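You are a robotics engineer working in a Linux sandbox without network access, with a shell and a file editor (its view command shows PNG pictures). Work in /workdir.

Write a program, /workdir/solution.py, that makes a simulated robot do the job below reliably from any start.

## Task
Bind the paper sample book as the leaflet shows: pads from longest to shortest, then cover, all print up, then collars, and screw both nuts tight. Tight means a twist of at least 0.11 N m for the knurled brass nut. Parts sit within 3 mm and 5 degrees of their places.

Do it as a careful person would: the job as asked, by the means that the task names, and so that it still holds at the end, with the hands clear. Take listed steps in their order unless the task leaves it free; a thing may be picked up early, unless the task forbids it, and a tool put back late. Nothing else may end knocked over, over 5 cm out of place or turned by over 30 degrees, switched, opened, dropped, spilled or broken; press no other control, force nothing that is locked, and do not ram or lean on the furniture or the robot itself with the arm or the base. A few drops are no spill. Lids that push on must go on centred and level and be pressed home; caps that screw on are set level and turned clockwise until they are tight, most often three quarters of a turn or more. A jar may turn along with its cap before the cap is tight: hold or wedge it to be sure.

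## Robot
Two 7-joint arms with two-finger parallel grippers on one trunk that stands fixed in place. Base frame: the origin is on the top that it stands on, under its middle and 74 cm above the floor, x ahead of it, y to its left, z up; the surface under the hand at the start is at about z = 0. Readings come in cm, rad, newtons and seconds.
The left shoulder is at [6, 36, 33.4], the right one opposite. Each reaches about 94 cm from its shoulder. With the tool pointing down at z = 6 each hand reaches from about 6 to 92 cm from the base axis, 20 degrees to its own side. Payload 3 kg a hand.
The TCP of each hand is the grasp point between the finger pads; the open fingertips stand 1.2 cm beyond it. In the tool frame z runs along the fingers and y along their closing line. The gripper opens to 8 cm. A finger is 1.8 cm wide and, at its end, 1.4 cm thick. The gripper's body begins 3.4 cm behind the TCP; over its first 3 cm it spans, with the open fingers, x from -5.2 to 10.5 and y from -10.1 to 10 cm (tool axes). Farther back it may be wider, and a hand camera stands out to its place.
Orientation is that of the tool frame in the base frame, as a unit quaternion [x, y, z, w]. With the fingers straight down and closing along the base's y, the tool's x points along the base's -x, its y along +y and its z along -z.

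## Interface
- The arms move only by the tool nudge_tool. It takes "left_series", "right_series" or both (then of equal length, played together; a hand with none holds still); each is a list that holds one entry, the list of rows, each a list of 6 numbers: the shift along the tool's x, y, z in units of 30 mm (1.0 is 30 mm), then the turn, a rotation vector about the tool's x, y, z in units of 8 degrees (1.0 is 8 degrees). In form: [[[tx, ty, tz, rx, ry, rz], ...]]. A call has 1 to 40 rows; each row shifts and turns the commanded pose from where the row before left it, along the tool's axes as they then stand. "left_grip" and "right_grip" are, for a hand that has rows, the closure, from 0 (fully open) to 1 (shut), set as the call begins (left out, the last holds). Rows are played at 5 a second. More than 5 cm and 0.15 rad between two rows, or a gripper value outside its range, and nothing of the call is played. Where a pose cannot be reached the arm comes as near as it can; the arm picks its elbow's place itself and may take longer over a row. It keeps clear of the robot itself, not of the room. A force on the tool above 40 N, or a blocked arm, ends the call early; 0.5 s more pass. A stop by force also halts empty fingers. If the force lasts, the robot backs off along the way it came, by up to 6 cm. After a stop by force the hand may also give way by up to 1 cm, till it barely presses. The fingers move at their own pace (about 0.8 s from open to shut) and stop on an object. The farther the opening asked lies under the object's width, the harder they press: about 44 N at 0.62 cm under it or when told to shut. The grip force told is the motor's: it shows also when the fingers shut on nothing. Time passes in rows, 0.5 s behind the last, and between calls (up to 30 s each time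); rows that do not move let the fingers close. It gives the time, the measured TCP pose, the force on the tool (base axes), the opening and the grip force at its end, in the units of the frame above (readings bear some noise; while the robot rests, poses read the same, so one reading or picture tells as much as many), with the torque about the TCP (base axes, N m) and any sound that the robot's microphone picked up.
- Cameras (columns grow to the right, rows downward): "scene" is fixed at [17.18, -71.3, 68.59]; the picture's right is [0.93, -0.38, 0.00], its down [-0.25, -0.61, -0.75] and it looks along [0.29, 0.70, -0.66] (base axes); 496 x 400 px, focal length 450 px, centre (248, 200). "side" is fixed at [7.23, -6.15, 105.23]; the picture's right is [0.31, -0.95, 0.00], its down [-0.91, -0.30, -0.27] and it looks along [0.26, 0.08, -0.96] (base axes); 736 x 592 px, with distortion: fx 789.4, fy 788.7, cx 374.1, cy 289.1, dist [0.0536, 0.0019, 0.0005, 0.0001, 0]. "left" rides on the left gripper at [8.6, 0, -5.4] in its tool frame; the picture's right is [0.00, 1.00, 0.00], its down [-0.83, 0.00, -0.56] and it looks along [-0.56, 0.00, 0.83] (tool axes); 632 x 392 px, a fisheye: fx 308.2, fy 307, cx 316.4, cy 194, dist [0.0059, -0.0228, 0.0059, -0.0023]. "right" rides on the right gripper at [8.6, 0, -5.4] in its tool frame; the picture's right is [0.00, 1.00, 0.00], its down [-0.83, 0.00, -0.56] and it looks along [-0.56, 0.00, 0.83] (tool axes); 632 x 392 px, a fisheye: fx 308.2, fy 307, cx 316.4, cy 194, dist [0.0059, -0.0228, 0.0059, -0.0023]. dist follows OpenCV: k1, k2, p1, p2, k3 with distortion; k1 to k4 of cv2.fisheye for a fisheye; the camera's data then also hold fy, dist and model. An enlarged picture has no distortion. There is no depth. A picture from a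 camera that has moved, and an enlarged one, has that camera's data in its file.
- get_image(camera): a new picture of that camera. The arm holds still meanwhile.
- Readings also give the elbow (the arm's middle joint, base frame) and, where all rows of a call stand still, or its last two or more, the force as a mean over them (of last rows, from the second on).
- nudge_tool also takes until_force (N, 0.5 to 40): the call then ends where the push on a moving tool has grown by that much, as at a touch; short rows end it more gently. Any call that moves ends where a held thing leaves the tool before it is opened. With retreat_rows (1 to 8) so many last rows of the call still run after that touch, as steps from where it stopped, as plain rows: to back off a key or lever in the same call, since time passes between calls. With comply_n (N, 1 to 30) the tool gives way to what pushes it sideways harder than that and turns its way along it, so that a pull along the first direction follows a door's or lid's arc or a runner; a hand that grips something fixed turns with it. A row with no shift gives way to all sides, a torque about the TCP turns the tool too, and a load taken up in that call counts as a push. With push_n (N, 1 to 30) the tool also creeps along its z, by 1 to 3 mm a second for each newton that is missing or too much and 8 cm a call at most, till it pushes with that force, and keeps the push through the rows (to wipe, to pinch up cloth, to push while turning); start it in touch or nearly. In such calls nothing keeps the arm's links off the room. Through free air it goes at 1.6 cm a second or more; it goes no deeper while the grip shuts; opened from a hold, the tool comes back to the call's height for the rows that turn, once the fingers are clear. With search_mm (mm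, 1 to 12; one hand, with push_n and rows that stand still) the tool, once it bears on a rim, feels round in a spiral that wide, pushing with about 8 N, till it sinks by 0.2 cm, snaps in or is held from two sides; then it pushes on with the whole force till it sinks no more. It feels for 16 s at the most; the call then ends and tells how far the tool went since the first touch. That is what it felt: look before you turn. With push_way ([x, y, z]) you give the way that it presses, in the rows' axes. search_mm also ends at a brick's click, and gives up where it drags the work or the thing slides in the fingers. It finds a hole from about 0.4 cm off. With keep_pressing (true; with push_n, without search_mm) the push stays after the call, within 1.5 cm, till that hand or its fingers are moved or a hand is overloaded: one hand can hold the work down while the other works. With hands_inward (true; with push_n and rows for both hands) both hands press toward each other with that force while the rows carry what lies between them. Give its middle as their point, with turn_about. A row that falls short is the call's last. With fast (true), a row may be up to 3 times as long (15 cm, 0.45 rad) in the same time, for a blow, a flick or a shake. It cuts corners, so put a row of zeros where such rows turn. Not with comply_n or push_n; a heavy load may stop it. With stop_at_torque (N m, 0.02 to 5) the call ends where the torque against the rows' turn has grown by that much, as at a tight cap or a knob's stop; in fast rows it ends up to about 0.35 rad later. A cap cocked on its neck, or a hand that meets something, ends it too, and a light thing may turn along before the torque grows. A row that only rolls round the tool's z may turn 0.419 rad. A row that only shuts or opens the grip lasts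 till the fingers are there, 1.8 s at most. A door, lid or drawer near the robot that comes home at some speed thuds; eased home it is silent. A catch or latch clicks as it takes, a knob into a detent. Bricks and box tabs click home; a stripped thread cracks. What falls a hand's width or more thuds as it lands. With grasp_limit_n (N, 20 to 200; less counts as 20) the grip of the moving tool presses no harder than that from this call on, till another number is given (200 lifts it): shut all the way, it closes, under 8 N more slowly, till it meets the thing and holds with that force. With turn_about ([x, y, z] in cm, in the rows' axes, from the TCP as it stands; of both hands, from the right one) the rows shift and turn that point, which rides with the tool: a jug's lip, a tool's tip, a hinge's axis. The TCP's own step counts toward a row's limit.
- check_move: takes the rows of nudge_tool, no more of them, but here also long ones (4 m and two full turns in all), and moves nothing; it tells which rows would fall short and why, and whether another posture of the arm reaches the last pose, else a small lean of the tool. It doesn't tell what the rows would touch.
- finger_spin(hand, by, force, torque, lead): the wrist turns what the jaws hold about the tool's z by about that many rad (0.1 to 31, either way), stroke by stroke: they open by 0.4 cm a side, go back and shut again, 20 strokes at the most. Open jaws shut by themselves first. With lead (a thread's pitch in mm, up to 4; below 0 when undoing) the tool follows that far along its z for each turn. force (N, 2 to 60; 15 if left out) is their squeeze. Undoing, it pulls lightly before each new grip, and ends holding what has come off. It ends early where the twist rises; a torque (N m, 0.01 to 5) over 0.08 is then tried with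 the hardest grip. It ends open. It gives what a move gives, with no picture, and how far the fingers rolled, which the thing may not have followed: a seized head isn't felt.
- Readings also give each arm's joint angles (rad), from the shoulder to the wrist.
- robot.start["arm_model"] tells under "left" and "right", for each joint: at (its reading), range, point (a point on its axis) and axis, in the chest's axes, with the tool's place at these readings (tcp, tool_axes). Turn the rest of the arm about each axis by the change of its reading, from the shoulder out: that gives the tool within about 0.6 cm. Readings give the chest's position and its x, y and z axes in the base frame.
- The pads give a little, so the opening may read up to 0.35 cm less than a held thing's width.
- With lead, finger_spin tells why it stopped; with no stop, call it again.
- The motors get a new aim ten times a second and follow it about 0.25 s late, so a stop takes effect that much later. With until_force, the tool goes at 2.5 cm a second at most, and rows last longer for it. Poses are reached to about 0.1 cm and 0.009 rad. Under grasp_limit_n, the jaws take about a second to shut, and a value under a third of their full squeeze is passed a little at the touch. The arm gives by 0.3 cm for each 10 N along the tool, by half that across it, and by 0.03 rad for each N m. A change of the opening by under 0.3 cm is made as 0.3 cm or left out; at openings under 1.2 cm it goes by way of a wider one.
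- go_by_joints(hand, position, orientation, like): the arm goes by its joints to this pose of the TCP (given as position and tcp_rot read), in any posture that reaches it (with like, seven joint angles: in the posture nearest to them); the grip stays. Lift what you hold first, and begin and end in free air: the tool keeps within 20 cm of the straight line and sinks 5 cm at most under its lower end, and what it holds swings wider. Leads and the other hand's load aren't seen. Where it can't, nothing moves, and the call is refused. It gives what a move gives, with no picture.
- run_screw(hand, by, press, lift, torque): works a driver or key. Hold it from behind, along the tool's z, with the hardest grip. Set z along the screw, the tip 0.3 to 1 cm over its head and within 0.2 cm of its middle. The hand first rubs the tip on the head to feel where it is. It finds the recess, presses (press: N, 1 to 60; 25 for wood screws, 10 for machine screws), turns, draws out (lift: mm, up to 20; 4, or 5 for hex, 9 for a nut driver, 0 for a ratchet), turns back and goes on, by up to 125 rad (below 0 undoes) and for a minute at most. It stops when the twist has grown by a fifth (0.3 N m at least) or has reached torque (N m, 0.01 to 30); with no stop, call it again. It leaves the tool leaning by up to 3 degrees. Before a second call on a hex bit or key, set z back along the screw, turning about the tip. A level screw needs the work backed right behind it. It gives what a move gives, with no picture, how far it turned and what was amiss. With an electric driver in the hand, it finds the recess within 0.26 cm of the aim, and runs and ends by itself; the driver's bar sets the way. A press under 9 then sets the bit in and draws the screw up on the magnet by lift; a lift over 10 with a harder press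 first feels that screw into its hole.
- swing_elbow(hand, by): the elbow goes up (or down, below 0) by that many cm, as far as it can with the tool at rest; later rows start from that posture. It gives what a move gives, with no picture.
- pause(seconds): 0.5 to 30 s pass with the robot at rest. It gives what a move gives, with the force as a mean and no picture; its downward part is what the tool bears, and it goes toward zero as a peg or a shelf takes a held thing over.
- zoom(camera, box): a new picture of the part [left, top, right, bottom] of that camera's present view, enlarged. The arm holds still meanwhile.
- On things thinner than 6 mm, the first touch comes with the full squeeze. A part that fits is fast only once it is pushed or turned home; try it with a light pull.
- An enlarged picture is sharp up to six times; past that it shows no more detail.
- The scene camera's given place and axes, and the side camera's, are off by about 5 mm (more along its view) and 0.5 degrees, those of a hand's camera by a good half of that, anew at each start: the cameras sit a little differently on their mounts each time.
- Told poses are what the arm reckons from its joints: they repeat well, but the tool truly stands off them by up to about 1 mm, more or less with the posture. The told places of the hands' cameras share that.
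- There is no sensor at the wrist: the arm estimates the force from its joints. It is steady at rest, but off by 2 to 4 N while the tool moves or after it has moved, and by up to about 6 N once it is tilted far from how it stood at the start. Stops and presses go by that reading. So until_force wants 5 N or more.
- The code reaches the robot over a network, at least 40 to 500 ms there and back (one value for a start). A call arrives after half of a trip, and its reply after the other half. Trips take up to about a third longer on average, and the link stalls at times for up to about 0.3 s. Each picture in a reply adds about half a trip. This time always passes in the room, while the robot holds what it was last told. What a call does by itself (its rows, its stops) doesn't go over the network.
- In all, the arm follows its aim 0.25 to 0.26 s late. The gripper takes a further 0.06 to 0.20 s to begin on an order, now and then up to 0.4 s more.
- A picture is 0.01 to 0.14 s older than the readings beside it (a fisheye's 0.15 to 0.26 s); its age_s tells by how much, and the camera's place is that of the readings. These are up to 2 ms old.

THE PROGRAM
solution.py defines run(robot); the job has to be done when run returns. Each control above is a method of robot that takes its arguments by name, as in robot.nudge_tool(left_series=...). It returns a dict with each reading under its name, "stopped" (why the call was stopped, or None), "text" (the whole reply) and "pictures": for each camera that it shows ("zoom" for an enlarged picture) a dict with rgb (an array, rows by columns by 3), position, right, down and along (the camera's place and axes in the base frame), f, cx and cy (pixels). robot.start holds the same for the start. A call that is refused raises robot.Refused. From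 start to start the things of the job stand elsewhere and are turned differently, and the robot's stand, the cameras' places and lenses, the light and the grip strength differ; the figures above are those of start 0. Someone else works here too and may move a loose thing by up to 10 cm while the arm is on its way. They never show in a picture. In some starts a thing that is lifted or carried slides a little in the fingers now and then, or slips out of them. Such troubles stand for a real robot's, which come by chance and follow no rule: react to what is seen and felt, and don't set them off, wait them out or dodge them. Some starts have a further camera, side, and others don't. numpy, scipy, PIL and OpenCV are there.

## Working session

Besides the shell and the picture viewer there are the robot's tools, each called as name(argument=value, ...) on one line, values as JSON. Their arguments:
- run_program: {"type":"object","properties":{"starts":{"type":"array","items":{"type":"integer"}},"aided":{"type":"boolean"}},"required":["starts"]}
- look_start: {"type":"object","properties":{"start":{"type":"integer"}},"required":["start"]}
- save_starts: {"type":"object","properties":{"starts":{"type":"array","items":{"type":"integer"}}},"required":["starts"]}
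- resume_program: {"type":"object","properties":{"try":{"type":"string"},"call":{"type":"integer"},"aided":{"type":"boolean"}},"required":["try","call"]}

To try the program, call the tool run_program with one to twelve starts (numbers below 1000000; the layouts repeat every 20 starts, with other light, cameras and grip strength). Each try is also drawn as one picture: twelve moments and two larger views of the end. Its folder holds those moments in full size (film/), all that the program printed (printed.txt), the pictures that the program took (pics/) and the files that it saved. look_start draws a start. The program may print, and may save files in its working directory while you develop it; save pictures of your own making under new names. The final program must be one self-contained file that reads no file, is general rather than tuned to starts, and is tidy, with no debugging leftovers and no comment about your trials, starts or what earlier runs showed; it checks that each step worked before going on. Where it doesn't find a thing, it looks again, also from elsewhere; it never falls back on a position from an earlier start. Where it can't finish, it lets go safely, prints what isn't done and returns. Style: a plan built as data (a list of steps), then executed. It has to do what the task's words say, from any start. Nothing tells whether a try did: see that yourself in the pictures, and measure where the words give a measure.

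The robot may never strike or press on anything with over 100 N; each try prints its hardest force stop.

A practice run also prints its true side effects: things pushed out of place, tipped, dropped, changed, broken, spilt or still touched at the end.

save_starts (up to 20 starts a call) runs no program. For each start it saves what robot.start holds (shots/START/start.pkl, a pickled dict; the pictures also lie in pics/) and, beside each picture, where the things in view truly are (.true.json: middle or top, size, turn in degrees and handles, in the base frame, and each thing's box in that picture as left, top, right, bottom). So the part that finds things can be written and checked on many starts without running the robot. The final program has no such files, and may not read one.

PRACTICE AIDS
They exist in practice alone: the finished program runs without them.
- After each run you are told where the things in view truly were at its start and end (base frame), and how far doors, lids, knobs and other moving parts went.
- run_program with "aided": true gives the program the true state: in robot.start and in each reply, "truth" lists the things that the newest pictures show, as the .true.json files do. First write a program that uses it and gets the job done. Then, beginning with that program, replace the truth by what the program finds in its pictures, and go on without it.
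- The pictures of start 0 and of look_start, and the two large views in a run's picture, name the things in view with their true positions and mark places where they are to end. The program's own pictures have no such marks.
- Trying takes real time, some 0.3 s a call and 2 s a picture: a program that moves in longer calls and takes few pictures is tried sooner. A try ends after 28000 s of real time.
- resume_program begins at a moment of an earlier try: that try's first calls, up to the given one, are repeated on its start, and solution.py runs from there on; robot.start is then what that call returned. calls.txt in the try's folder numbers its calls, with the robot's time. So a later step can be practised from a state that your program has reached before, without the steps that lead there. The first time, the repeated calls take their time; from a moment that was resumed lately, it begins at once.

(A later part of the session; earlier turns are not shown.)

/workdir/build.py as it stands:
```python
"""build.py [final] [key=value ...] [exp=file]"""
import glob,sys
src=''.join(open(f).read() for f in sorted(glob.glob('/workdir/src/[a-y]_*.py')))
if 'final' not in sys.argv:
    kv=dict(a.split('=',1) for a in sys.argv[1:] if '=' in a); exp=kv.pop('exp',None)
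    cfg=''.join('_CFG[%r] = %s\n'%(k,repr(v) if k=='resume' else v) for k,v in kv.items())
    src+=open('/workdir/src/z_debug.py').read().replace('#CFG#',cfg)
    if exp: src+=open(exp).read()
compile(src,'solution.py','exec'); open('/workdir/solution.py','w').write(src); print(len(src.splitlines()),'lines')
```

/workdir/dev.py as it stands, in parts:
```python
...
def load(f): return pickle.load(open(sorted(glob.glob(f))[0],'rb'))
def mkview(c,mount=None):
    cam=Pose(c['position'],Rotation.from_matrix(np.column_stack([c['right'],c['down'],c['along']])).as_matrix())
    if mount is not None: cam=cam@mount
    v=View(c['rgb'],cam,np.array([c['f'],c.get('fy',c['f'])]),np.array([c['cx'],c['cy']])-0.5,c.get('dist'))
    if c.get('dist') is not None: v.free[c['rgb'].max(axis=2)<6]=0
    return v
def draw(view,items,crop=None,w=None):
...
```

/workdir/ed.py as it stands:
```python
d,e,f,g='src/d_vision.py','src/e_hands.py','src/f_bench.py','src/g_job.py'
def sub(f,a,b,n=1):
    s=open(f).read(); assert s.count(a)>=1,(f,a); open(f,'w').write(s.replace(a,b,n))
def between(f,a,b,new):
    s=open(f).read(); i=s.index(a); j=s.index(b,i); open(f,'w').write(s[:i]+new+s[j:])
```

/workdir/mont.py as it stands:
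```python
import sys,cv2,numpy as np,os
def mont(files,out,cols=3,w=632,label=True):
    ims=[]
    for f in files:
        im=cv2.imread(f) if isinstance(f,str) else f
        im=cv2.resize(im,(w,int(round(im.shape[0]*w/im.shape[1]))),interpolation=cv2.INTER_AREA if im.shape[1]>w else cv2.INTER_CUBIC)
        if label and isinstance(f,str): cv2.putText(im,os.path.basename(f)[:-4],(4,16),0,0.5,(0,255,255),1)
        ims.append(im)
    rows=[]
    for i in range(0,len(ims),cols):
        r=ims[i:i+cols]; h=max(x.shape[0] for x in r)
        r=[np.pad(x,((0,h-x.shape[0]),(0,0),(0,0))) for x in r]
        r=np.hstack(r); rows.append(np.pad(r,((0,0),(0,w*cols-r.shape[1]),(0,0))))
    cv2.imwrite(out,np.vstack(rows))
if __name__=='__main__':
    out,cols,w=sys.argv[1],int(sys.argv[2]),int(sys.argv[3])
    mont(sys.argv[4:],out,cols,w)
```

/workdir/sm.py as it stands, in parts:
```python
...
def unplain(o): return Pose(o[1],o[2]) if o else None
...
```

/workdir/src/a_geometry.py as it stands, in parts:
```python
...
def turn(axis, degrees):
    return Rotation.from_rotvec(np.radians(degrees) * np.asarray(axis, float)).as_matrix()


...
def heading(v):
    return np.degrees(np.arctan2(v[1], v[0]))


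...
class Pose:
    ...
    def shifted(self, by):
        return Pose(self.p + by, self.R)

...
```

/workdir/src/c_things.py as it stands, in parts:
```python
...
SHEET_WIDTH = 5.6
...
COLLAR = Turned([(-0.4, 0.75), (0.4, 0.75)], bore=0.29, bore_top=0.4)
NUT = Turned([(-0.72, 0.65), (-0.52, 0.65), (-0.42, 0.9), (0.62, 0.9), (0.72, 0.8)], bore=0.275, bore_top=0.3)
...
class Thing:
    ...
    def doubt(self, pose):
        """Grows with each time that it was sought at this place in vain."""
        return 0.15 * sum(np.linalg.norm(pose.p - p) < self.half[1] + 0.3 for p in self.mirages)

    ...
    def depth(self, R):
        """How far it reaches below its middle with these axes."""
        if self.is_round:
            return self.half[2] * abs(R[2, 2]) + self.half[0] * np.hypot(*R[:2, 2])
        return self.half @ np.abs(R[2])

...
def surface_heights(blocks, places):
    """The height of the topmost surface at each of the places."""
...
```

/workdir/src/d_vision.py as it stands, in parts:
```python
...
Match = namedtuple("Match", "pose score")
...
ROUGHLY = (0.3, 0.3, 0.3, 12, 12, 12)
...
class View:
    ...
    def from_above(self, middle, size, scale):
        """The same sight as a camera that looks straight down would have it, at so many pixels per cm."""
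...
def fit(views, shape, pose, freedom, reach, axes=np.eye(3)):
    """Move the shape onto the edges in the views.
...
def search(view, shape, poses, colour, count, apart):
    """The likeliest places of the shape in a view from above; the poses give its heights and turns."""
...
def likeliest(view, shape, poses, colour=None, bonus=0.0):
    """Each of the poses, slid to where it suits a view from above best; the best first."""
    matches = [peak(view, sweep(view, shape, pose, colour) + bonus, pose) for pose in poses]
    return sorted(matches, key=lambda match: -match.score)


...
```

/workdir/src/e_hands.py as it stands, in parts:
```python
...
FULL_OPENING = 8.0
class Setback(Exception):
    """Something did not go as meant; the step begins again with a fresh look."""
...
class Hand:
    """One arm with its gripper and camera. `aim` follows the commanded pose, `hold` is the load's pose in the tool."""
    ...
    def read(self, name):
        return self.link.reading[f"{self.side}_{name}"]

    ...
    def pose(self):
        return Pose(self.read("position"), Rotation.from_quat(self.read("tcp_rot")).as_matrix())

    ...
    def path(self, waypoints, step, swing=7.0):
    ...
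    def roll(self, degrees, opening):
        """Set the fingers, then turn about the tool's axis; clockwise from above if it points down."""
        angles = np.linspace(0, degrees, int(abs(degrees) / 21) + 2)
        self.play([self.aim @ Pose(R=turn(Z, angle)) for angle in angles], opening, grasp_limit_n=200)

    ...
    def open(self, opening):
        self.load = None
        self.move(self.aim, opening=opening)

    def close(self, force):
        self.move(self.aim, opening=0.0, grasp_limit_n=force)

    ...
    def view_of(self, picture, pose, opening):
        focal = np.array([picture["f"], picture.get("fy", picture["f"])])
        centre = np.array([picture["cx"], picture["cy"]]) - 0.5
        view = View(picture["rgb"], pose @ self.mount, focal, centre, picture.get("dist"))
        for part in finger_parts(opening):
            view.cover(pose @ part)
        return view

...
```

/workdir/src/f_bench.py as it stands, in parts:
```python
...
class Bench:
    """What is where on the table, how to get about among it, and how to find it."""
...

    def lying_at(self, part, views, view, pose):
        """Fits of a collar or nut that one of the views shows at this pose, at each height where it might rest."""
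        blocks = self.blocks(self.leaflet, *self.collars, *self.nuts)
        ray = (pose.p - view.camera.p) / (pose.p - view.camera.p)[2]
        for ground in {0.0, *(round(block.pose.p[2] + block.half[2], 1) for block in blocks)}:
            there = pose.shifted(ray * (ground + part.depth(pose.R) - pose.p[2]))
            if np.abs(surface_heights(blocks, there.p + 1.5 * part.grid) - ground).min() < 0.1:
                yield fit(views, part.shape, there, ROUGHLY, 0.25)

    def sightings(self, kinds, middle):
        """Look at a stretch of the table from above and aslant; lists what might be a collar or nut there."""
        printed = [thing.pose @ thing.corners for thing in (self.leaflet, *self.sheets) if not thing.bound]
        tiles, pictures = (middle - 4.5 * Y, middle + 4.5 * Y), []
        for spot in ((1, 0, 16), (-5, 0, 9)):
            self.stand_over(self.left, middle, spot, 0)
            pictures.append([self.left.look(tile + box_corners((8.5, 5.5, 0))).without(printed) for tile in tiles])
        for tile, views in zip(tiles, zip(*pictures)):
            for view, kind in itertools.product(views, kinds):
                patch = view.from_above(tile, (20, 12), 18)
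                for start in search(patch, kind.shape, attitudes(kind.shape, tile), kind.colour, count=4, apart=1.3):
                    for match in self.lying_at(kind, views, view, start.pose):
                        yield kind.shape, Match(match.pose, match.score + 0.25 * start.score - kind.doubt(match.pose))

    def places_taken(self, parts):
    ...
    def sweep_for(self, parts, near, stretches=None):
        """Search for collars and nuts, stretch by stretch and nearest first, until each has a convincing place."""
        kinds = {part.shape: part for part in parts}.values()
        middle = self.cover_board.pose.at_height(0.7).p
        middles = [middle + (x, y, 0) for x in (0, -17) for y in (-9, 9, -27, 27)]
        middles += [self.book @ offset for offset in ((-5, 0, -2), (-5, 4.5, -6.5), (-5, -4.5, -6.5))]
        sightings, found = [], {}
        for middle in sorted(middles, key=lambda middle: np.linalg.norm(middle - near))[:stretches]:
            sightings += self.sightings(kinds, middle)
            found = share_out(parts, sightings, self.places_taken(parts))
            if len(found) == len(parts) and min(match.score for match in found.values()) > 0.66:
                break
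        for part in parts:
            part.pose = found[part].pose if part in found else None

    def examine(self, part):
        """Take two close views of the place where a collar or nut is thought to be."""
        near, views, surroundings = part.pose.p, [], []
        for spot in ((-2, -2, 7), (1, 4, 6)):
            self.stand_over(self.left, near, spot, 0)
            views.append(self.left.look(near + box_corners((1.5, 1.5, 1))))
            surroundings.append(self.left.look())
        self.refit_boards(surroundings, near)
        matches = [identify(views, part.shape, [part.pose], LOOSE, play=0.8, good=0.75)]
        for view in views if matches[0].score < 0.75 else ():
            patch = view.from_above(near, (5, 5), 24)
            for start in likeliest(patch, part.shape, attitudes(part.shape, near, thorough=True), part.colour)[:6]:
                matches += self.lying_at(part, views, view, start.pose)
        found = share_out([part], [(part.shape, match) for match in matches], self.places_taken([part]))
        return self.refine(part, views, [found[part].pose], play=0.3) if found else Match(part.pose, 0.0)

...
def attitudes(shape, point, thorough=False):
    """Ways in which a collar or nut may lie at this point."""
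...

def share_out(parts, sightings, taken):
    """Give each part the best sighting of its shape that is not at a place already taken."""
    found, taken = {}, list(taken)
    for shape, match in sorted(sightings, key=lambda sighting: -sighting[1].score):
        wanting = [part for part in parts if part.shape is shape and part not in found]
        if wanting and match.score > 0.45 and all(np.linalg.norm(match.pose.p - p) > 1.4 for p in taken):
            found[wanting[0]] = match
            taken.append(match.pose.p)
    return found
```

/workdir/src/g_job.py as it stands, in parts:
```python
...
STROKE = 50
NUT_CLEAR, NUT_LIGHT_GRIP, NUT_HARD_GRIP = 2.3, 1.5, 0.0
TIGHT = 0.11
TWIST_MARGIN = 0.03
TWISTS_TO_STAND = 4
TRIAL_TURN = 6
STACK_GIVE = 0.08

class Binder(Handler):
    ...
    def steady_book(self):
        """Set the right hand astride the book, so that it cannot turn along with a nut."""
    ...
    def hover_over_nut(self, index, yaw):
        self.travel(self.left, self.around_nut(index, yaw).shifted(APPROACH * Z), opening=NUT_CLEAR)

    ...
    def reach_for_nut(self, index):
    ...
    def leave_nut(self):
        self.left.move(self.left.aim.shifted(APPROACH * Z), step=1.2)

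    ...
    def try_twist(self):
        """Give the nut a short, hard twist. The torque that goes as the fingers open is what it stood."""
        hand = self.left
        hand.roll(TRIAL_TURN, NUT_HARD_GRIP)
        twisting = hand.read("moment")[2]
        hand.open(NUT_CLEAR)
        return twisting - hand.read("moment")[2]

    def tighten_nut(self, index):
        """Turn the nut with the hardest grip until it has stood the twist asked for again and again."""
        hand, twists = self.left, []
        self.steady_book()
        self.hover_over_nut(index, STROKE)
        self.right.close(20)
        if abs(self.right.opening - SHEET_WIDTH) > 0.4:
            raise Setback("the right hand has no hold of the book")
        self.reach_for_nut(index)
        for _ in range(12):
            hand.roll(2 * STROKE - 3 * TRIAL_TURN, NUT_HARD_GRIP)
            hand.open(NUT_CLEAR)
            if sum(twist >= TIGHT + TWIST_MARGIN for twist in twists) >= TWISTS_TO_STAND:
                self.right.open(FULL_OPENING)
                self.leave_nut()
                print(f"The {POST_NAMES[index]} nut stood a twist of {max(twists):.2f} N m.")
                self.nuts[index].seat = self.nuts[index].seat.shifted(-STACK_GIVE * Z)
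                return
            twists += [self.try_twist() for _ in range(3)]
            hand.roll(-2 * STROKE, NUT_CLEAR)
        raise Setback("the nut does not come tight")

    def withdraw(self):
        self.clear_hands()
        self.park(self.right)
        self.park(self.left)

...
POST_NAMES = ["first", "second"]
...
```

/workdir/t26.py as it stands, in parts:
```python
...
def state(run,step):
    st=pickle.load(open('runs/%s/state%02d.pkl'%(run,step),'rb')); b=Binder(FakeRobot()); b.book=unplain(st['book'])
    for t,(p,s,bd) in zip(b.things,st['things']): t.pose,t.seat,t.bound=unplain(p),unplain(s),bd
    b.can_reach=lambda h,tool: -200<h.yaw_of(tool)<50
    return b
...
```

```bash
cd /workdir && cat src/d_vision.py; cat t26.py; cat sm.py | head -50
```

```text
# ------------------------------------------------------------------------------------ vision

Match = namedtuple("Match", "pose score")

FIXED = 1e-3
LOOSE = (1, 1, 1, 12, 12, 6)
ROUGHLY = (0.3, 0.3, 0.3, 12, 12, 12)
LEVEL = (1, 1, 1, FIXED, FIXED, 4)
LYING_FLAT = (1, 1, FIXED, FIXED, FIXED, 4)


class View:
    """A picture with its camera. `free` marks the pixels that the hand itself does not cover."""

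    def __init__(self, rgb, camera, focal, centre, dist=None):
        self.rgb, self.camera, self.focal, self.centre, self.dist = rgb, camera, focal, centre, dist
        self.free = np.ones(rgb.shape[:2], np.uint8)

    def project(self, points):
        d = (np.asarray(points, float) - self.camera.p) @ self.camera.R
        if self.dist is None:
            return self.centre + self.focal * d[..., :2] / np.maximum(d[..., 2:], 0.05)
        theta = np.arctan2(np.linalg.norm(d[..., :2], axis=-1, keepdims=True), d[..., 2:])
        theta = np.minimum(theta, 1.4)
        bent = theta * (1 + sum(k * theta ** (2 * i + 2) for i, k in enumerate(self.dist)))
        return self.centre + self.focal * bent * unit(d[..., :2])

    def scale_at(self, point):
        """Pixels per cm."""
        across = self.project(point + 0.1 * self.camera.R[:, :2].T) - self.project(point)
        return 10 * np.linalg.norm(across, axis=1).min()

    def point_at(self, pixel, z):
        ray = self.camera.R @ np.append((pixel - self.centre) / self.focal, 1)
        return self.camera.p + ray * (z - self.camera.p[2]) / ray[2]

    @staticmethod
    def sample(image, pixels):
        if len(pixels) == 0:
            return np.zeros(0)
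        grid = np.asarray(pixels, np.float32).reshape(len(pixels), -1, 2)
        values = cv2.remap(image, grid[..., 0], grid[..., 1], cv2.INTER_LINEAR)
        return values.reshape(np.shape(pixels)[:-1] + image.shape[2:])

    def sees(self, points):
        return self.sample(self.free, self.project(points)) > 0

    def cover(self, corners):
        """Mark what lies within the outline of these points as hidden."""
        outline = cv2.convexHull(np.clip(self.project(corners), -4000, 4000).astype(np.int32))
        cv2.fillConvexPoly(self.free, outline, 0)

    def without(self, outlines):
        view = View(self.rgb, self.camera, self.focal, self.centre, self.dist)
        view.free = self.free.copy()
        for corners in outlines:
            view.cover(corners)
        return view

    def from_above(self, middle, size, scale):
        """The same sight as a camera that looks straight down would have it, at so many pixels per cm."""
        camera = Pose(self.camera.p, np.diag([1.0, -1.0, -1.0]))
        width, height = (np.array(size) * scale).astype(int)
        centre = np.array([width, height]) / 2 - scale * ((middle - camera.p) @ camera.R)[:2]
        u, v = np.meshgrid(np.arange(width) - width / 2, np.arange(height) - height / 2)
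        pixels = self.project(middle + (u[..., None] * X - v[..., None] * Y) / scale)
        blur = 0.4 * self.scale_at(middle) / scale
        rgb = cv2.GaussianBlur(self.rgb, (0, 0), blur) if blur > 0.5 else self.rgb
        view = View(self.sample(rgb, pixels), camera, np.full(2, scale * (camera.p[2] - middle[2])), centre)
        view.free = self.sample(self.free, pixels)
        return view

    @cached_property
    def edge_field(self):
        """Squared colour gradient, as a vector at twice its angle so that the sign drops out."""
        image = cv2.GaussianBlur(np.log(self.rgb.astype(np.float32) + 20), (0, 0), 0.9)
        grey = image.mean(axis=2, keepdims=True)
        image = grey + 1.6 * (image - grey)
        gx, gy = (cv2.Sobel(image, cv2.CV_32F, *d, scale=1 / 8) for d in ((1, 0), (0, 1)))
        field = np.dstack([(gx * gx - gy * gy).sum(axis=2), 2 * (gx * gy).sum(axis=2)])
        return field * cv2.erode(self.free, np.ones((7, 7), np.uint8))[..., None]

    @cached_property
    def faint(self):
        """The gradient of an edge that is just worth noticing."""
        strength = np.sqrt(np.linalg.norm(self.edge_field, axis=2))
        return max(0.012, 2.5 * np.median(strength[strength > 0]))

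    @cached_property
    def soft_field(self):
        """The edge field with all clear edges made alike, and a little blurred."""
        field = self.edge_field / (np.linalg.norm(self.edge_field, axis=2, keepdims=True) + self.faint ** 2)
        return cv2.split(cv2.GaussianBlur(field, (0, 0), 1.2))

    @cached_property
    def tints(self):
        return tint(self.rgb)

    def colour_share(self, colour, points):
        alike = likeness(self.sample(self.tints, self.project(points)), colour)
        return np.average(alike, weights=self.sees(points) + 1e-6)

    def colour_contrast(self, thing, pose, rivals=()):
        """How much more a flat thing's colour shows just inside its outline than outside, and than rival colours."""
        t = np.linspace(-1, 1, 15)
        rim = np.array([(a, b, 0) for side in (-1, 1) for s in t for a, b in ((side, s), (s, side))])
        inside, outside = (pose @ (rim * (thing.half + margin)) for margin in (-0.6, 1.0))
        shares = [self.colour_share(colour, inside) for colour in (thing.colour, *rivals)]
        return 2 * shares[0] - max(shares) - 0.5 * self.colour_share(thing.colour, outside)

    def patch_of(self, colour, near):
        """The pixels of a patch of this colour: a large one, close to the point."""
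        unlike = [np.square(self.tints - tint(other)).sum(axis=2) for other in (colour, *PALETTE)]
        mask = cv2.morphologyEx((unlike[0] == np.min(unlike, axis=0)) * self.free, cv2.MORPH_OPEN, np.ones((5, 5)))
        _, labels, stats, middles = cv2.connectedComponentsWithStats(mask)
        scale = self.scale_at(near)
        merit = np.minimum(stats[:, 4] / scale ** 2, 60) / (36 + np.square((middles - self.project(near)) / scale).sum(1))
        merit[0] = 0
        return np.argwhere(labels == merit.argmax())[:, ::-1]

    def drawn(self, shape, pose, anywhere=False):
        """The shape's visible edge points, their pixels and their normals in the picture."""
        edges = shape.visible_edges(pose.inverse @ self.camera.p)
        if not anywhere:
            edges = edges[self.sees(pose @ edges[:, :3])]
        points = pose @ edges[:, :3]
        pixels = self.project(points)
        along = unit(self.project(points + 0.02 * edges[:, 3:] @ pose.R.T) - pixels)
        return points, pixels, along[:, ::-1] * [1, -1]

    def nearest_edges(self, pixels, normals, reach):
        """Offsets along the normals to the likeliest edges within reach pixels, and how clear they are."""
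        offsets = np.linspace(-reach, reach, 2 * int(reach + 1) + 1)
        field = self.sample(self.edge_field, pixels[:, None] + offsets[:, None] * normals[:, None])
        strength = np.sqrt(np.maximum(0, (field * doubled(normals)[:, None]).sum(axis=2)))
        before, here, after = strength[:, :-2], strength[:, 1:-1], strength[:, 2:]
        clarity = here ** 2 / (here ** 2 + self.faint ** 2) * ((here >= before) & (here > after))
        best = (clarity * here ** 0.25 * np.exp(-1.5 * (offsets[1:-1] / reach) ** 2)).argmax(axis=1)
        at = np.arange(len(pixels)), best
        vertex = 0.5 * (before[at] - after[at]) / np.minimum(before[at] - 2 * here[at] + after[at], -1e-9)
        return offsets[best + 1] + np.clip(vertex, -0.5, 0.5) * (offsets[1] - offsets[0]), clarity[at]


def doubled(normals):
    return np.column_stack([normals[:, 0] ** 2 - normals[:, 1] ** 2, 2 * normals[:, 0] * normals[:, 1]])


def two_directions(normals):
    """Split edge points into those that run along the outline's main direction and the others."""
    directions = doubled(normals)
    major = directions @ directions.mean(axis=0) > 0
    return [major, ~major] if 0 < major.sum() < len(major) else [major | True] * 2


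def tint(rgb):
    """Two axes of hue that hardly change with the light and, counting for little, the brightness."""
    rgb = np.asarray(rgb, np.float32)
    brightness = rgb.max(axis=-1, keepdims=True) + 30
    hue = rgb @ np.array([[0.71, -0.71, 0], [0.41, 0.41, -0.82]], np.float32).T / brightness
    return np.concatenate([hue, 0.2 * np.log(brightness)], axis=-1)


def likeness(tints, colour):
    return np.exp(-0.5 * ((tints - tint(colour)) ** 2).sum(axis=-1) / 0.1 ** 2)


def fit(views, shape, pose, freedom, reach, axes=np.eye(3)):
    """Move the shape onto the edges in the views.

    freedom: the expected error of the given pose along (cm) and about (degrees) the axes.
    reach: how far (cm) to look for edges at first. The score is the share of edges confirmed.
    """
    stiffness = 1 / np.r_[freedom[:3], np.radians(freedom[3:])] ** 2
    scales = [view.scale_at(pose.p) for view in views]
    moved, score = np.zeros(6), 0.0
    for width in np.repeat(np.geomspace(max(reach, 0.07), 0.07, 4), 3):
        normal, gradient, confirmed = np.diag(stiffness), -stiffness * moved, []
        for view, scale in zip(views, scales):
            points, pixels, normals = view.drawn(shape, pose)
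            if len(points) < 12:
                continue
            span = max(width * scale, 2.5)
            offsets, clarity = view.nearest_edges(pixels, normals, span)
            motions = [a for a in axes.T] + [np.cross(a, points - pose.p) for a in axes.T]
            J = np.column_stack([((view.project(points + 1e-3 * m) - pixels) * normals).sum(axis=1) * 1e3
                                 for m in motions])
            weights = clarity / (1 + (2.5 * offsets / span) ** 2) / (0.5 * span) ** 2
            normal, gradient = normal + J.T @ (weights[:, None] * J), gradient + J.T @ (weights * offsets)
            close = clarity * np.exp(-0.5 * (offsets / max(0.035 * scale, 1.0)) ** 2)
            confirmed.append(0.5 * close.mean() + 0.5 * min(close[group].mean() for group in two_directions(normals)))
        if not confirmed:
            return Match(pose, 0.0)
        step = np.linalg.solve(normal, gradient)
        moved += step
        pose = Pose(pose.p + axes @ step[:3], Rotation.from_rotvec(axes @ step[3:]).as_matrix() @ pose.R)
        score = float(np.mean(confirmed))
    return Match(pose, score)


def poses_by_colour(views, thing, guess):
    """Poses in which a sheet would just cover the patches of its colour near the guess; the best first."""
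    def pose_of(x):
        return Pose(x[:3], Rotation.from_euler("ZYX", 10 * x[3:], degrees=True).as_matrix())

    def misfit(x):
        corners = pose_of(x) @ thing.corners
        gaps = [((view.project(corners) @ compass).max(axis=0) - extent) / scale for view, extent, scale in patches]
        return np.concatenate([*gaps, [3 * min(corners[:, 2].min(), 0)]])

    compass = circle((0, 0, 0), 1, 24)[:, :2].T
    patches = [(view, (view.patch_of(thing.colour, guess.p) @ compass).max(axis=0), view.scale_at(guess.p))
               for view in views]
    results = [least_squares(misfit, np.r_[guess.p[:2], 3, np.array(angles) / 10], loss="soft_l1", f_scale=0.15, max_nfev=25)
               for angles in itertools.product(guess.yaw + np.array([0, 60, 120]), (-25, 25), (-30, 30))]
    poses = [pose_of(result.x) for result in sorted(results, key=lambda result: result.cost)]
    return [pose if pose.tilt < 90 else overturned(pose) for pose in poses]


def holes_shown(view, thing, pose):
    """How clearly the holes of a sheet show where this pose has them."""
    return fit([view], Holes(), pose @ Pose(thing.mouth * (1, 1, -1)), (0.2, 0.2, FIXED, FIXED, FIXED, 2), 0.2).score


def shows_print(view, thing, pose):
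    """Whether there is lettering near the end of a sheet that has no holes."""
    zone = itertools.product(np.linspace(0.4, 3, 40) - thing.half[0], np.linspace(-2, 2, 40), thing.half[2:])
    strength = np.linalg.norm(view.sample(view.edge_field, view.project(pose @ list(zone))), axis=1)
    return np.sqrt(np.percentile(strength, 95)) > 2.5 * view.faint


def sweep(view, shape, pose, colour=None):
    """Slide the shape, at the height and turn of the pose, over a view from above; gives a score for each pixel.

    Edges of both directions have to be there, so that a mere straight line scores low.
    """
    _, pixels, normals = view.drawn(shape, pose, anywhere=True)
    size = max(view.free.shape)
    offsets = np.round(np.clip(pixels - view.project(pose.p), -size, size)).astype(int)
    half = np.abs(offsets).max() + 5
    directions, agreement = doubled(normals), []
    for group in two_directions(normals):
        kernel = np.zeros((2 * half + 1, 2 * half + 1, 2), np.float32)
        np.add.at(kernel, (offsets[group, 1] + half, offsets[group, 0] + half), directions[group] / group.sum())
        agreement.append(sum(correlate(*pair) for pair in zip(view.soft_field, cv2.split(kernel))))
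    score = 0.65 * np.minimum(*agreement) + 0.35 * np.maximum(*agreement)
    if colour is not None:
        body = np.zeros(kernel.shape[:2], np.float32)
        cv2.fillConvexPoly(body, cv2.convexHull((offsets + half).astype(np.int32)), 1)
        ring = cv2.dilate(body, np.ones((11, 11))) - body
        score += 0.35 * correlate(likeness(view.tints, colour) * view.free, body / body.sum() - 0.5 * ring / ring.sum())
    return score


def correlate(image, kernel):
    return cv2.filter2D(image, -1, kernel, borderType=cv2.BORDER_CONSTANT)


def peak(view, score, pose):
    v, u = np.unravel_index(score.argmax(), score.shape)
    return Match(Pose(view.point_at(np.array([u, v]), pose.p[2]), pose.R), float(score[v, u]))


def search(view, shape, poses, colour, count, apart):
    """The likeliest places of the shape in a view from above; the poses give its heights and turns."""
    scores = np.array([sweep(view, shape, pose, colour) for pose in poses])
    score, index = scores.max(axis=0), scores.argmax(axis=0)
    found = []
    for _ in range(count):
        v, u = np.unravel_index(score.argmax(), score.shape)
        found.append(peak(view, score, poses[index[v, u]]))
        cv2.circle(score, (int(u), int(v)), int(apart * view.scale_at(poses[0].p)), -9, -1)
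    return found


def likeliest(view, shape, poses, colour=None, bonus=0.0):
    """Each of the poses, slid to where it suits a view from above best; the best first."""
    matches = [peak(view, sweep(view, shape, pose, colour) + bonus, pose) for pose in poses]
    return sorted(matches, key=lambda match: -match.score)


def best_of(matches):
    return max(matches, key=lambda match: match.score)


def identify(views, shape, poses, freedom, play, good, axes=np.eye(3), colour=None):
    """Fit the shape from the first pose. Unless that turns out good, try all poses, each slid by up to `play` cm."""
    best = fit(views, shape, poses[0], freedom, 0.25, axes)
    if best.score >= good:
        return best
    size = 2 * (np.linalg.norm(shape.half) + play) + 1
    patch = views[0].from_above(poses[0].p, (size, size), np.clip(200 / size, 9, 26))
    near = np.zeros(patch.free.shape, np.float32)
    cv2.circle(near, (len(near) // 2,) * 2, int(play * len(near) / size), 1, -1)
    starts = likeliest(patch, shape, poses, colour, bonus=near)[:8]
    return best_of([best] + [fit(views, shape, start.pose, freedom, 0.25, axes) for start in starts])


from fd import *
def state(run,step):
    st=pickle.load(open('runs/%s/state%02d.pkl'%(run,step),'rb')); b=Binder(FakeRobot()); b.book=unplain(st['book'])
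    for t,(p,s,bd) in zip(b.things,st['things']): t.pose,t.seat,t.bound=unplain(p),unplain(s),bd
    b.can_reach=lambda h,tool: -200<h.yaw_of(tool)<50
    return b
if __name__=='__main__':
  for run,step,part in (('033_start42',11,1),('033_start43',10,0),('033_start54',11,1),('033_start57',10,0),('033_start50',13,3),('033_start52',13,3),('033_start59',13,3),('033_start58',4,1),('033_start58',4,0)):
    b=state(run,step); P=(b.collars+b.nuts)[part]
    if run[-2:] in '42 43 54 57 50':
        F=[F for n,tag,F in fits(run,'refine<examine')][-1]; P.pose=Pose(*F['pose'])
    if step<10:
        for t in b.sheets: t.bound=True
        b.set_book(b.book)
    t0=time.time(); G=list(shifting_grasps(P)); t1=time.time(); g=b.choose_grasp(b.left,P,G,b.resting_places)
    print(run,P.name,P.pose.p,'axis',P.pose.R[:,2],'board',b.cover_board.pose.p[:2],len(G),'%.1f %.1fs'%(t1-t0,time.time()-t1))
    if g:
        tool=P.pose@g.hold.inverse; d=next(b.resting_places(P,g.hold))
        print('    cost %.2f'%g.cost,g.hold.p,'w%.2f o%.2f'%(g.width,g.opening),'yaw %.0f pitch %.0f'%(b.left.yaw_of(tool),np.degrees(np.arcsin(tool.R[2,0]))),'-> ',d.p,'yaw %.0f'%b.left.yaw_of(d),righting_pitch(P,g.hold.R),'lean %.0f'%P.lean((d@g.hold).R))
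from dev import *
def unpack(d):
    v=View(cv2.imdecode(d['rgb'],1),Pose(d['p'],d['R']),d['focal'],d['centre'],d['dist']); v.free=cv2.imdecode(d['free'],0); return v
def unplain(o): return Pose(o[1],o[2]) if o else None
class FakeRobot:
    Refused=Exception
    def __init__(s): s.start=load('shots/*/start.pkl')
def bench(D):
    b=Binder(FakeRobot())
    for t,(n,p) in zip(b.things,D['things']): t.pose=unplain(p)
    b.book=unplain(D['book']); b.overview=unpack(D['overview']); return b
RUNS=sorted(glob.glob('runs/*/small.pkl'))
def small(D): return [t for t in D['truth'] if 'nut' in t['name'] or 'collar' in t['name']]
```

```bash
cd /workdir && ls runs/044_start102/pics | head -50 | tr '\n' ' '; ls runs/044_start102/pics | wc -l; cat runs/044_start102/pics/$(ls runs/044_start102/pics | grep zoom | grep json | head -1) | head -c 700; echo; cat fd.py dev.py | head -70; ls runs/*/small.pkl | wc -l; head -30 runs/044_start102/calls.txt | cut -c1-150
```

```text
000_left.json 000_left.png 000_right.json 000_right.png 000_scene.json 000_scene.png 000_side.json 000_side.png 008_left.json 008_left.png 009_zoom.json 009_zoom.png 011_zoom.json 011_zoom.png 015_zoom.json 015_zoom.png 020_zoom.json 020_zoom.png 024_zoom.json 024_zoom.png 029_zoom.json 029_zoom.png 035_left.json 035_left.png 036_zoom.json 036_zoom.png 041_zoom.json 041_zoom.png 042_zoom.json 042_zoom.png 046_zoom.json 046_zoom.png 047_zoom.json 047_zoom.png 052_zoom.json 052_zoom.png 053_zoom.json 053_zoom.png 057_zoom.json 057_zoom.png 058_zoom.json 058_zoom.png 063_zoom.json 063_zoom.png 064_zoom.json 064_zoom.png 068_zoom.json 068_zoom.png 069_zoom.json 069_zoom.png 570
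{"position": [15.21, -0.08, 35.48], "right": [-0.0011, 1.0, 0.0012], "down": [0.8264, 0.0002, 0.563], "along": [0.563, 0.0017, -0.8264], "f": 1844.3, "cx": -330.6, "cy": 583.6, "age_s": 0.163}
from sm import *
import re
def fits(pattern,tag):
    for d in sorted(glob.glob('runs/'+pattern)):
        for l in open(d+'/log.txt'):
            m=re.match(r'\s+fit(\d+) (\S+) ',l)
            if m and re.search(tag,m.group(2)) and os.path.exists('%s/dbg/%s.pkl'%(d,m.group(1))):
                yield d[5:]+'/'+m.group(1), m.group(2), pickle.load(open('%s/dbg/%s.pkl'%(d,m.group(1)),'rb'))
B=Binder(FakeRobot())
def thing_of(F):
    s=F['shape']
    if s[0]=='slab': return min(B.sheets,key=lambda t:abs(t.half[0]-s[1][0]))
    return B.nuts[0] if s[0]=='nut' else B.collars[0]
def truth_of(F,t):
    T=[x for x in F['truth'] or [] if t.name.split()[0] in x['name'] and 'board' not in x['name']]
    return min(T,key=lambda x:np.linalg.norm(x['centre']-F['pose'][0])) if T else None
import glob,pickle,time,sys,os
_src=''.join(open(f).read() for f in sorted(glob.glob('/workdir/src/[a-y]_*.py')))
exec(compile(_src,'src','exec'))
from mont import mont
np.set_printoptions(precision=3,suppress=True,linewidth=200)
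def load(f): return pickle.load(open(sorted(glob.glob(f))[0],'rb'))
def mkview(c,mount=None):
    cam=Pose(c['position'],Rotation.from_matrix(np.column_stack([c['right'],c['down'],c['along']])).as_matrix())
    if mount is not None: cam=cam@mount
    v=View(c['rgb'],cam,np.array([c['f'],c.get('fy',c['f'])]),np.array([c['cx'],c['cy']])-0.5,c.get('dist'))
    if c.get('dist') is not None: v.free[c['rgb'].max(axis=2)<6]=0
    return v
def draw(view,items,crop=None,w=None):
    im=view.rgb[...,::-1].copy(); k=1
    allp=[]
    if crop is not None:
        pts=np.vstack([view.project(p@s.visible_edges(p.inverse@view.camera.p)[:,:3]) for s,p in items])
        c=(pts.min(0)+pts.max(0))/2; h=np.ptp(pts,axis=0).max()/2*crop+2; k=(w or 400)/(2*h)
        M=np.array([[k,0,-k*(c[0]-h)],[0,k,-k*(c[1]-h)]]); im=cv2.warpAffine(im,M,((w or 400),)*2,flags=cv2.INTER_CUBIC)
    else: M=np.array([[1,0,0],[0,1,0.]])
    for (s,p),col in zip(items,itertools.cycle([(255,0,255),(255,255,0),(0,255,255),(0,0,255)])):
        for u in view.drawn(s,p)[1]:
            q=M@np.r_[u,1]; cv2.circle(im,(int(q[0]*16),int(q[1]*16)),14,col,-1,cv2.LINE_AA,4)
    return im
def label(im,t):
    cv2.putText(im,t,(3,14),0,0.45,(0,0,0),3); cv2.putText(im,t,(3,14),0,0.45,(255,255,255),1); return im
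def tr(c,n): return [t for t in c['truth0'] if n in t['name']]
12
1 1.0 s nudge_tool
2 1.1 s check_move
3 3.8 s nudge_tool
4 3.9 s check_move
5 7.0 s nudge_tool
6 8.4 s nudge_tool
7 8.4 s get_image
8 37.0 s zoom
9 37.2 s zoom
10 37.5 s check_move
11 37.6 s check_move
12 39.6 s nudge_tool
13 39.6 s zoom
14 39.8 s check_move
15 39.9 s check_move
16 42.6 s nudge_tool
17 42.7 s zoom
18 43.4 s check_move
19 43.5 s check_move
20 46.5 s nudge_tool
21 46.5 s zoom
22 47.2 s check_move
23 47.3 s check_move
24 50.1 s nudge_tool
25 50.1 s zoom
26 50.9 s check_move
27 57.3 s nudge_tool
28 58.5 s go_by_joints
29 59.3 s nudge_tool
30 59.4 s get_image
```

```bash
cd /workdir && cat > t62.py <<'E'
"""offline replay of the first sweep for small parts"""
from t26 import *
import json
from multiprocessing import Pool
def pics(run):
    fs=sorted(glob.glob('runs/%s/pics/*.json'%run)); fs=[f for f in fs if not os.path.basename(f).startswith('000')]
    lefts=[i for i,f in enumerate(fs) if f.endswith('_left.json')]
    return fs[lefts[1]+1:lefts[2]][-12:]
def view(f,st):
    c=json.load(open(f)); c['rgb']=cv2.imread(f[:-4]+'png')[...,::-1].copy()
    return c
def one(run):
    try:
        b=state(run,1); st=pickle.load(open('runs/%s/state01.pkl'%run,'rb')); fs=pics(run)
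    except Exception as e: return run,None
    if len(fs)<12: return run,None
    T=None
    for f in sorted(glob.glob('runs/%s/dbg/*.pkl'%run)):
        T=pickle.load(open(f,'rb')).get('truth') or []
        T=[t for t in T if 'collar' in t['name'] or 'nut' in t['name']]
        if len(T)==4: break
    if not T or len(T)<4: return run,None
    lens=st['hands'][0]['lens']; mount=unplain(st['hands'][0]['mount']); q=iter(fs)
    def look(points=None):
        c=view(next(q),st); v=mkview(c); tool=v.camera@Pose(np.array([8.6,0,-5.4]),mount.R).inverse
        w=Hand.view_of(b.left,c,tool,1.5); w.free[w.rgb.max(axis=2)<5]=0; return w
    b.left.mount=mount; b.left.look=look; b.stand_over=lambda *a:None
    parts=b.collars+b.nuts
    for p in parts: p.pose=None
    got={}
    import builtins
    def so(parts,sightings,taken,f=share_out0):
        got['s']=sightings; r=f(parts,sightings,taken); got['r']=r; return r
    globals()['share_out']=so; Bench.sweep_for.__globals__['share_out']=so
    t0=time.time(); b.sweep_for(parts,b.cover_board.pose.p,stretches=3); dt=time.time()-t0
    out=[]
    for t in T:
        sh=COLLAR if 'collar' in t['name'] else NUT
        near=[m for s,m in got['s'] if s is sh and np.linalg.norm(m.pose.p-t['centre'])<0.8]
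        out.append('%s T%d %.2f'%(t['name'][-3:],t['tilt'],max([m.score for m in near],default=0)))
    false=[m.score for s,m in got['s'] if min(np.linalg.norm(m.pose.p-t['centre']) for t in T)>1.4]
    ok=sum(any(np.linalg.norm(m.pose.p-t['centre'])<0.8 and ('collar' in t['name'])==(p.shape is COLLAR) for t in T) for p,m in got['r'].items())
    return run,'%d/4 %s | false %.2f  %.0fs'%(ok,' '.join(out),max(false,default=0),dt)
share_out0=share_out
if __name__=='__main__':
    runs=[os.path.basename(d) for d in sorted(glob.glob('runs/03[3-9]_start*')+glob.glob('runs/04*_start*'))]
    seen=set(); R=[]
    for r in runs[::-1]:
        s=int(r.split('start')[1])
        if s not in seen and s%20 in (2,3,10,12,14,17,18,19) and os.path.exists('runs/%s/state01.pkl'%r): seen.add(s); R.append(r)
    with Pool(4) as p:
        for r,o in p.imap(one,R): print(r,o,flush=True)
E
nproc; time python3 t62.py
```

```text
2
044_start119 None
044_start102 3/4 lar T90 0.55 lar T0 1.11 nut T0 1.04 nut T0 1.01 | false 0.65  16s
038_start79 None
035_start63 None
035_start58 None
035_start57 None
035_start54 None
035_start52 4/4 lar T0 1.06 lar T0 0.75 nut T0 0.95 nut T90 0.71 | false 0.48  11s
035_start50 None
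035_start42 None
034_start43 None
033_start59 None
real	0m17.086s
user	0m27.500s
sys	0m0.189s
```

```bash
cd /workdir && python3 - <<'E'
s=open('t62.py').read()
s=s.replace("    return fs[lefts[1]+1:lefts[2]][-12:]","    fs=fs[lefts[1]+1:lefts[2]]; return fs[len(fs)%4:]")
s=s.replace("if len(fs)<12: return run,None","if len(fs)<4: return run,'few'")
s=s.replace("stretches=3","stretches=len(fs)//4").replace("except Exception as e: return run,None","except Exception as e: return run,repr(e)").replace("Pool(4)","Pool(2)")
open('t62.py','w').write(s)
E
time python3 t62.py
```

```text
044_start119 4/4 lar T0 1.09 lar T0 1.06 nut T90 0.67 nut T0 1.01 | false 0.43  6s
044_start102 3/4 lar T90 0.55 lar T0 1.11 nut T0 1.04 nut T0 1.01 | false 0.65  16s
038_start79 4/4 lar T0 1.10 lar T0 1.10 nut T90 0.71 nut T0 0.78 | false 0.42  6s
035_start63 4/4 lar T90 0.91 lar T0 1.05 nut T0 0.92 nut T0 1.11 | false 0.50  6s
035_start58 4/4 lar T0 1.15 lar T41 0.98 nut T0 0.93 nut T0 0.98 | false 0.54  11s
035_start57 4/4 lar T48 1.04 lar T0 0.99 nut T0 1.07 nut T0 1.01 | false 0.56  11s
035_start54 4/4 lar T0 0.91 lar T47 0.94 nut T0 0.87 nut T0 0.86 | false 0.54  6s
035_start52 4/4 lar T0 1.06 lar T0 0.75 nut T0 0.95 nut T90 0.71 | false 0.48  10s
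035_start50 4/4 lar T0 1.05 lar T0 1.02 nut T0 1.00 nut T90 0.73 | false 0.57  11s
035_start42 4/4 lar T90 1.03 lar T0 1.13 nut T0 0.95 nut T0 0.96 | false 0.41  6s
034_start43 4/4 lar T90 0.83 lar T0 1.04 nut T0 0.97 nut T0 1.03 | false 0.50  5s
033_start59 4/4 lar T0 1.14 lar T0 1.14 nut T90 0.69 nut T0 1.02 | false 0.66  6s
real	0m50.166s
user	1m38.498s
sys	0m0.260s
```

```bash
cd /workdir && cat > t63.py <<'E'
from t62 import *
run='044_start102'; b=state(run,1); st=pickle.load(open('runs/%s/state01.pkl'%run,'rb')); fs=pics(run); mount=unplain(st['hands'][0]['mount']); b.left.mount=mount
V=[]
for f in fs[:4]:
    c=view(f,st); v=mkview(c); tool=v.camera@Pose(np.array([8.6,0,-5.4]),mount.R).inverse
    V.append(Hand.view_of(b.left,c,tool,1.5))
true=Pose((40.1,-5.1,0.72),turn(Z,-7.6)@turn(Y,90)); ims=[]
k=b.collars[0]
for vs in ([V[0],V[2]],[V[1],V[3]]):
    m=fit(vs,COLLAR,true,ROUGHLY,0.25); print(m.score,m.pose.p)
    for v in vs:
        ims.append(draw(v,[(COLLAR,m.pose)],crop=3,w=330))
        patch=v.from_above(np.array([40.1,-5.1,0.7]),(5,5),18)
        L=likeliest(patch,COLLAR,attitudes(COLLAR,np.array([40.1,-5.1,0.7])),k.colour)
        print([(round(s.score,2),round(s.pose.tilt),round(heading(s.pose.R[:,2])),s.pose.p[:2].round(1).tolist(),[round(x.score,2) for x in b.lying_at(k,vs,v,s.pose)]) for s in L[:4]])
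cv2.imwrite('o.png',np.hstack(ims))
E
python3 t63.py
```

```text
0.8414696089560239 [40.045 -5.179  0.762]
[(0.56, 47, 100, [40.0, -5.2], [0.49, 0.42]), (0.52, 47, 80, [39.9, -5.2], [0.44, 0.38]), (0.5, 90, 0, [40.0, -5.2], [0.84, 0.52]), (0.5, 47, -100, [40.0, -5.4], [0.4, 0.39])]
[(0.41, 47, -20, [39.8, -6.7], [0.3]), (0.36, 47, 0, [40.0, -7.0], [0.29, 0.28]), (0.36, 47, 180, [39.3, -6.9], [0.08]), (0.33, 47, -140, [39.2, -6.9], [0.09])]
0.841790531095066 [40.026 -5.187  0.795]
[(0.55, 47, 100, [40.0, -5.2], [0.39, 0.3]), (0.53, 47, 80, [39.9, -5.2], [0.34, 0.36]), (0.52, 90, 0, [40.0, -5.2], [0.84, 0.53]), (0.5, 47, -100, [40.0, -5.4], [0.3, 0.32])]
[(0.75, 90, 0, [40.1, -5.2], [0.84, 0.81]), (0.53, 0, 0, [40.0, -5.2], [0.4, 0.34]), (0.52, 90, 160, [40.0, -5.3], [0.84, 0.62]), (0.51, 47, 180, [40.0, -5.2], [0.35, 0.4])]
```

View /workdir/o.png

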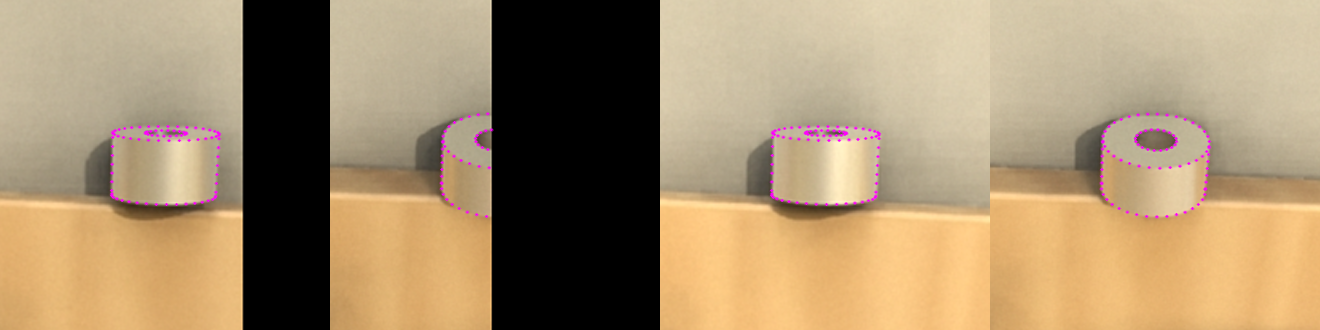

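```bash
cd /workdir && python3 - <<'E'
from ed import *
between(f,"    def lying_at(","    def sightings(",'''    def lying_at(self, part, views, view, pose):
        """Fits of a collar or nut that one of the views shows at this pose, at each height where it might rest."""
        blocks = self.blocks(self.leaflet, *self.collars, *self.nuts)
        ray = (pose.p - view.camera.p) / (pose.p - view.camera.p)[2]
        for ground in {0.0, *(round(block.pose.p[2] + block.half[2], 1) for block in blocks)}:
            there = pose.shifted(ray * (ground + part.depth(pose.R) - pose.p[2]))
            if np.abs(surface_heights(blocks, there.p + 1.5 * part.grid) - ground).min() < 0.1:
                yield fit(views, part.shape, there, ROUGHLY, 0.25)

''')
sub(f,'''                for start in search(patch, kind.shape, attitudes(kind.shape, tile), kind.colour, count=4, apart=1.3):
                    for match in self.lying_at(kind, views, view, start.pose):
                        yield kind.shape, Match(match.pose, match.score + 0.25 * start.score - kind.doubt(match.pose))
''','''                for rough in search(patch, kind.shape, attitudes(kind.shape, tile), kind.colour, count=4, apart=1.3):
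                    for start in attitudes_shown(view, kind, rough.pose.p, span=3.4)[:2]:
                        for pose, score in self.lying_at(kind, views, view, start.pose):
                            yield kind.shape, Match(pose, score + 0.25 * start.score - kind.doubt(pose))
''')
sub(f,'''            patch = view.from_above(near, (5, 5), 24)
            for start in likeliest(patch, part.shape, attitudes(part.shape, near, thorough=True), part.colour)[:6]:
''','''            for start in attitudes_shown(view, part, near, span=5, thorough=True)[:6]:
''')
sub(f,'''def share_out(''','''def attitudes_shown(view, part, point, span, thorough=False):
    """Those ways, each slid to where it suits the view around the point; the best first."""
    patch = view.from_above(point, (span, span), 24)
    return likeliest(patch, part.shape, attitudes(part.shape, point, thorough), part.colour)


def share_out(''')
E
time python3 t62.py
```

```text
044_start119 4/4 lar T0 1.10 lar T0 1.16 nut T90 0.97 nut T0 1.02 | false 0.44  11s
044_start102 4/4 lar T90 1.04 lar T0 1.13 nut T0 1.04 nut T0 0.97 | false 0.57  10s
038_start79 4/4 lar T0 1.11 lar T0 1.14 nut T90 0.97 nut T0 0.81 | false 0.45  10s
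035_start63 4/4 lar T90 0.95 lar T0 1.07 nut T0 0.92 nut T0 1.13 | false 0.58  11s
035_start58 4/4 lar T0 0.95 lar T41 0.99 nut T0 0.88 nut T0 0.95 | false 0.44  11s
035_start57 4/4 lar T48 1.05 lar T0 1.01 nut T0 1.05 nut T0 1.02 | false 0.61  22s
035_start54 4/4 lar T0 0.95 lar T47 0.97 nut T0 0.90 nut T0 0.90 | false 0.61  11s
035_start52 4/4 lar T0 1.07 lar T0 0.79 nut T0 1.02 nut T90 0.93 | false 0.63  22s
035_start50 4/4 lar T0 1.07 lar T0 1.01 nut T0 1.02 nut T90 0.96 | false 0.60  22s
035_start42 4/4 lar T90 1.11 lar T0 1.15 nut T0 0.97 nut T0 1.03 | false 0.45  12s
034_start43 4/4 lar T90 0.86 lar T0 1.06 nut T0 0.97 nut T0 1.04 | false 0.61  11s
033_start59 4/4 lar T0 1.16 lar T0 1.19 nut T90 1.04 nut T0 1.04 | false 0.71  11s
real	1m28.539s
user	2m44.842s
sys	0m0.303s
```

```bash
cd /workdir && python3 - <<'E'
from ed import *
sub(f,"found.values()) > 0.66","found.values()) > 0.75")
sub(g,"TRIAL_TURN = 6\n","TRIALS, TRIAL_TURN = 7, 6\n")
between(g,"    def tighten_nut(","    def withdraw(",'''    def tighten_nut(self, index):
        """Turn the nut with the hardest grip until it has stood the twist asked for again and again.

        On the knurl the fingers bite and slip by turns, so each stroke ends in a series of short trial twists.
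        """
        hand, twists = self.left, []
        self.steady_book()
        self.hover_over_nut(index, STROKE)
        self.right.close(20)
        if abs(self.right.opening - SHEET_WIDTH) > 0.4:
            raise Setback("the right hand has no hold of the book")
        self.reach_for_nut(index)
        for _ in range(10):
            hand.roll(2 * STROKE - TRIALS * TRIAL_TURN, NUT_HARD_GRIP)
            hand.open(NUT_CLEAR)
            if sum(twist >= TIGHT + TWIST_MARGIN for twist in twists) >= TWISTS_TO_STAND:
                self.right.open(FULL_OPENING)
                self.leave_nut()
                print(f"The {POST_NAMES[index]} nut stood a twist of {max(twists):.2f} N m.")
                self.nuts[index].seat = self.nuts[index].seat.shifted(-STACK_GIVE * Z)
                return
            twists += [self.try_twist() for _ in range(TRIALS)]
            hand.roll(-2 * STROKE, NUT_CLEAR)
        raise Setback("the nut does not come tight")

''')
E
cat exp/awk.py exp/drop.py
```

```text
# practice only: let go of sheets at awkward places around the book, to exercise the recovery
import random
_D = dict(rng=None, done=set())
_slide0 = Binder.slide_on
def _slide(self):
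    if _D['rng'] is None: _D['rng'] = random.Random(int(abs(self.book.p[1]) * 1e5) + _CFG.get('seed', 0))
    rng, hand, thing = _D['rng'], self.left, self.left.load
    if not thing.is_round and thing.name not in _D['done'] and rng.random() < _CFG.get('p', 0.6):
        _D['done'].add(thing.name); kind = rng.choice(_CFG.get('where', ['side', 'side', 'side', 'posts', 'posts', 'tail']))
        along, across = dict(side=(rng.uniform(-14, 1), rng.choice((-1, -1, -1, 1)) * rng.uniform(2.7, 5.0)), posts=(rng.uniform(-1, thing.half[0]), rng.uniform(-2.5, 2.5)),
                             tail=(rng.uniform(-20, -10), rng.uniform(-2.5, 2.5)))[kind]
        tool = self.over_seat(thing, hand.hold, 1.0); tool = tool.shifted((self.book @ (along, across, 0) - (tool @ hand.hold).p) * (X + Y))
        self.travel(hand, tool); hand.load = None
        _log('!! TESTDROP', thing.name, kind, _f((hand.pose @ hand.hold).p))
        hand.open(7.0); hand.load = thing; hand.lose_load()
    return _slide0(self)
Binder.slide_on = _slide

# practice only: let go of the load at a random moment, to exercise the recovery
import random
_D = dict(plan=None, rng=None, done={})
_pick0 = Handler.take
def _pick(self, hand, thing, grasp, tool):
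    if _D['rng'] is None: _D['rng'] = random.Random(int(abs(self.book.p[1]) * 1e5) + _CFG.get('seed', 0))
    rng = _D['rng']; n = _D['done'].get(id(thing), 0); _D['plan'] = None
    _pick0(self, hand, thing, grasp, tool)
    if n < 1 and rng.random() < _CFG.get('p', 0.6):
        _D['plan'] = rng.choice(_CFG.get('where', ['travel', 'travel', 'travel', 'across', 'across', 'above', 'entered'])); _D['done'][id(thing)] = n + 1
Handler.take = _pick
_play0 = Hand.play
def _play(self, poses, opening=None, **options):
    names = []; f = sys._getframe(1)
    while f: names.append(f.f_code.co_name); f = f.f_back
    names = [n for n in names if n != 'move']
    kind = {'travel': 'travel', 'enter': 'across', 'settle': 'above', 'pass_shoulder': 'entered'}.get(names[0])
    if self.load and _D['plan'] and kind == _D['plan']:
        _D['plan'] = None; k = _D['rng'].randrange(len(poses)) if kind != 'entered' else 0
        if k: _play0(self, poses[:k], opening, **options)
        thing = self.load; self.load = None
        _log('!! TESTDROP', thing.name, kind, _f((self.pose @ self.hold).p))
        rest = poses[k:k + 2] if kind in ('travel', 'across') else [self.aim]
        _play0(self, rest, min(self.opening + 0.8, 8)); self.load = thing; self.lose_load()
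    return _play0(self, poses, opening, **options)
Hand.play = _play
```

```bash
cd /workdir && python3 build.py exp=exp/awk.py stop=10 limit=4000
```

```text
2086 lines
```

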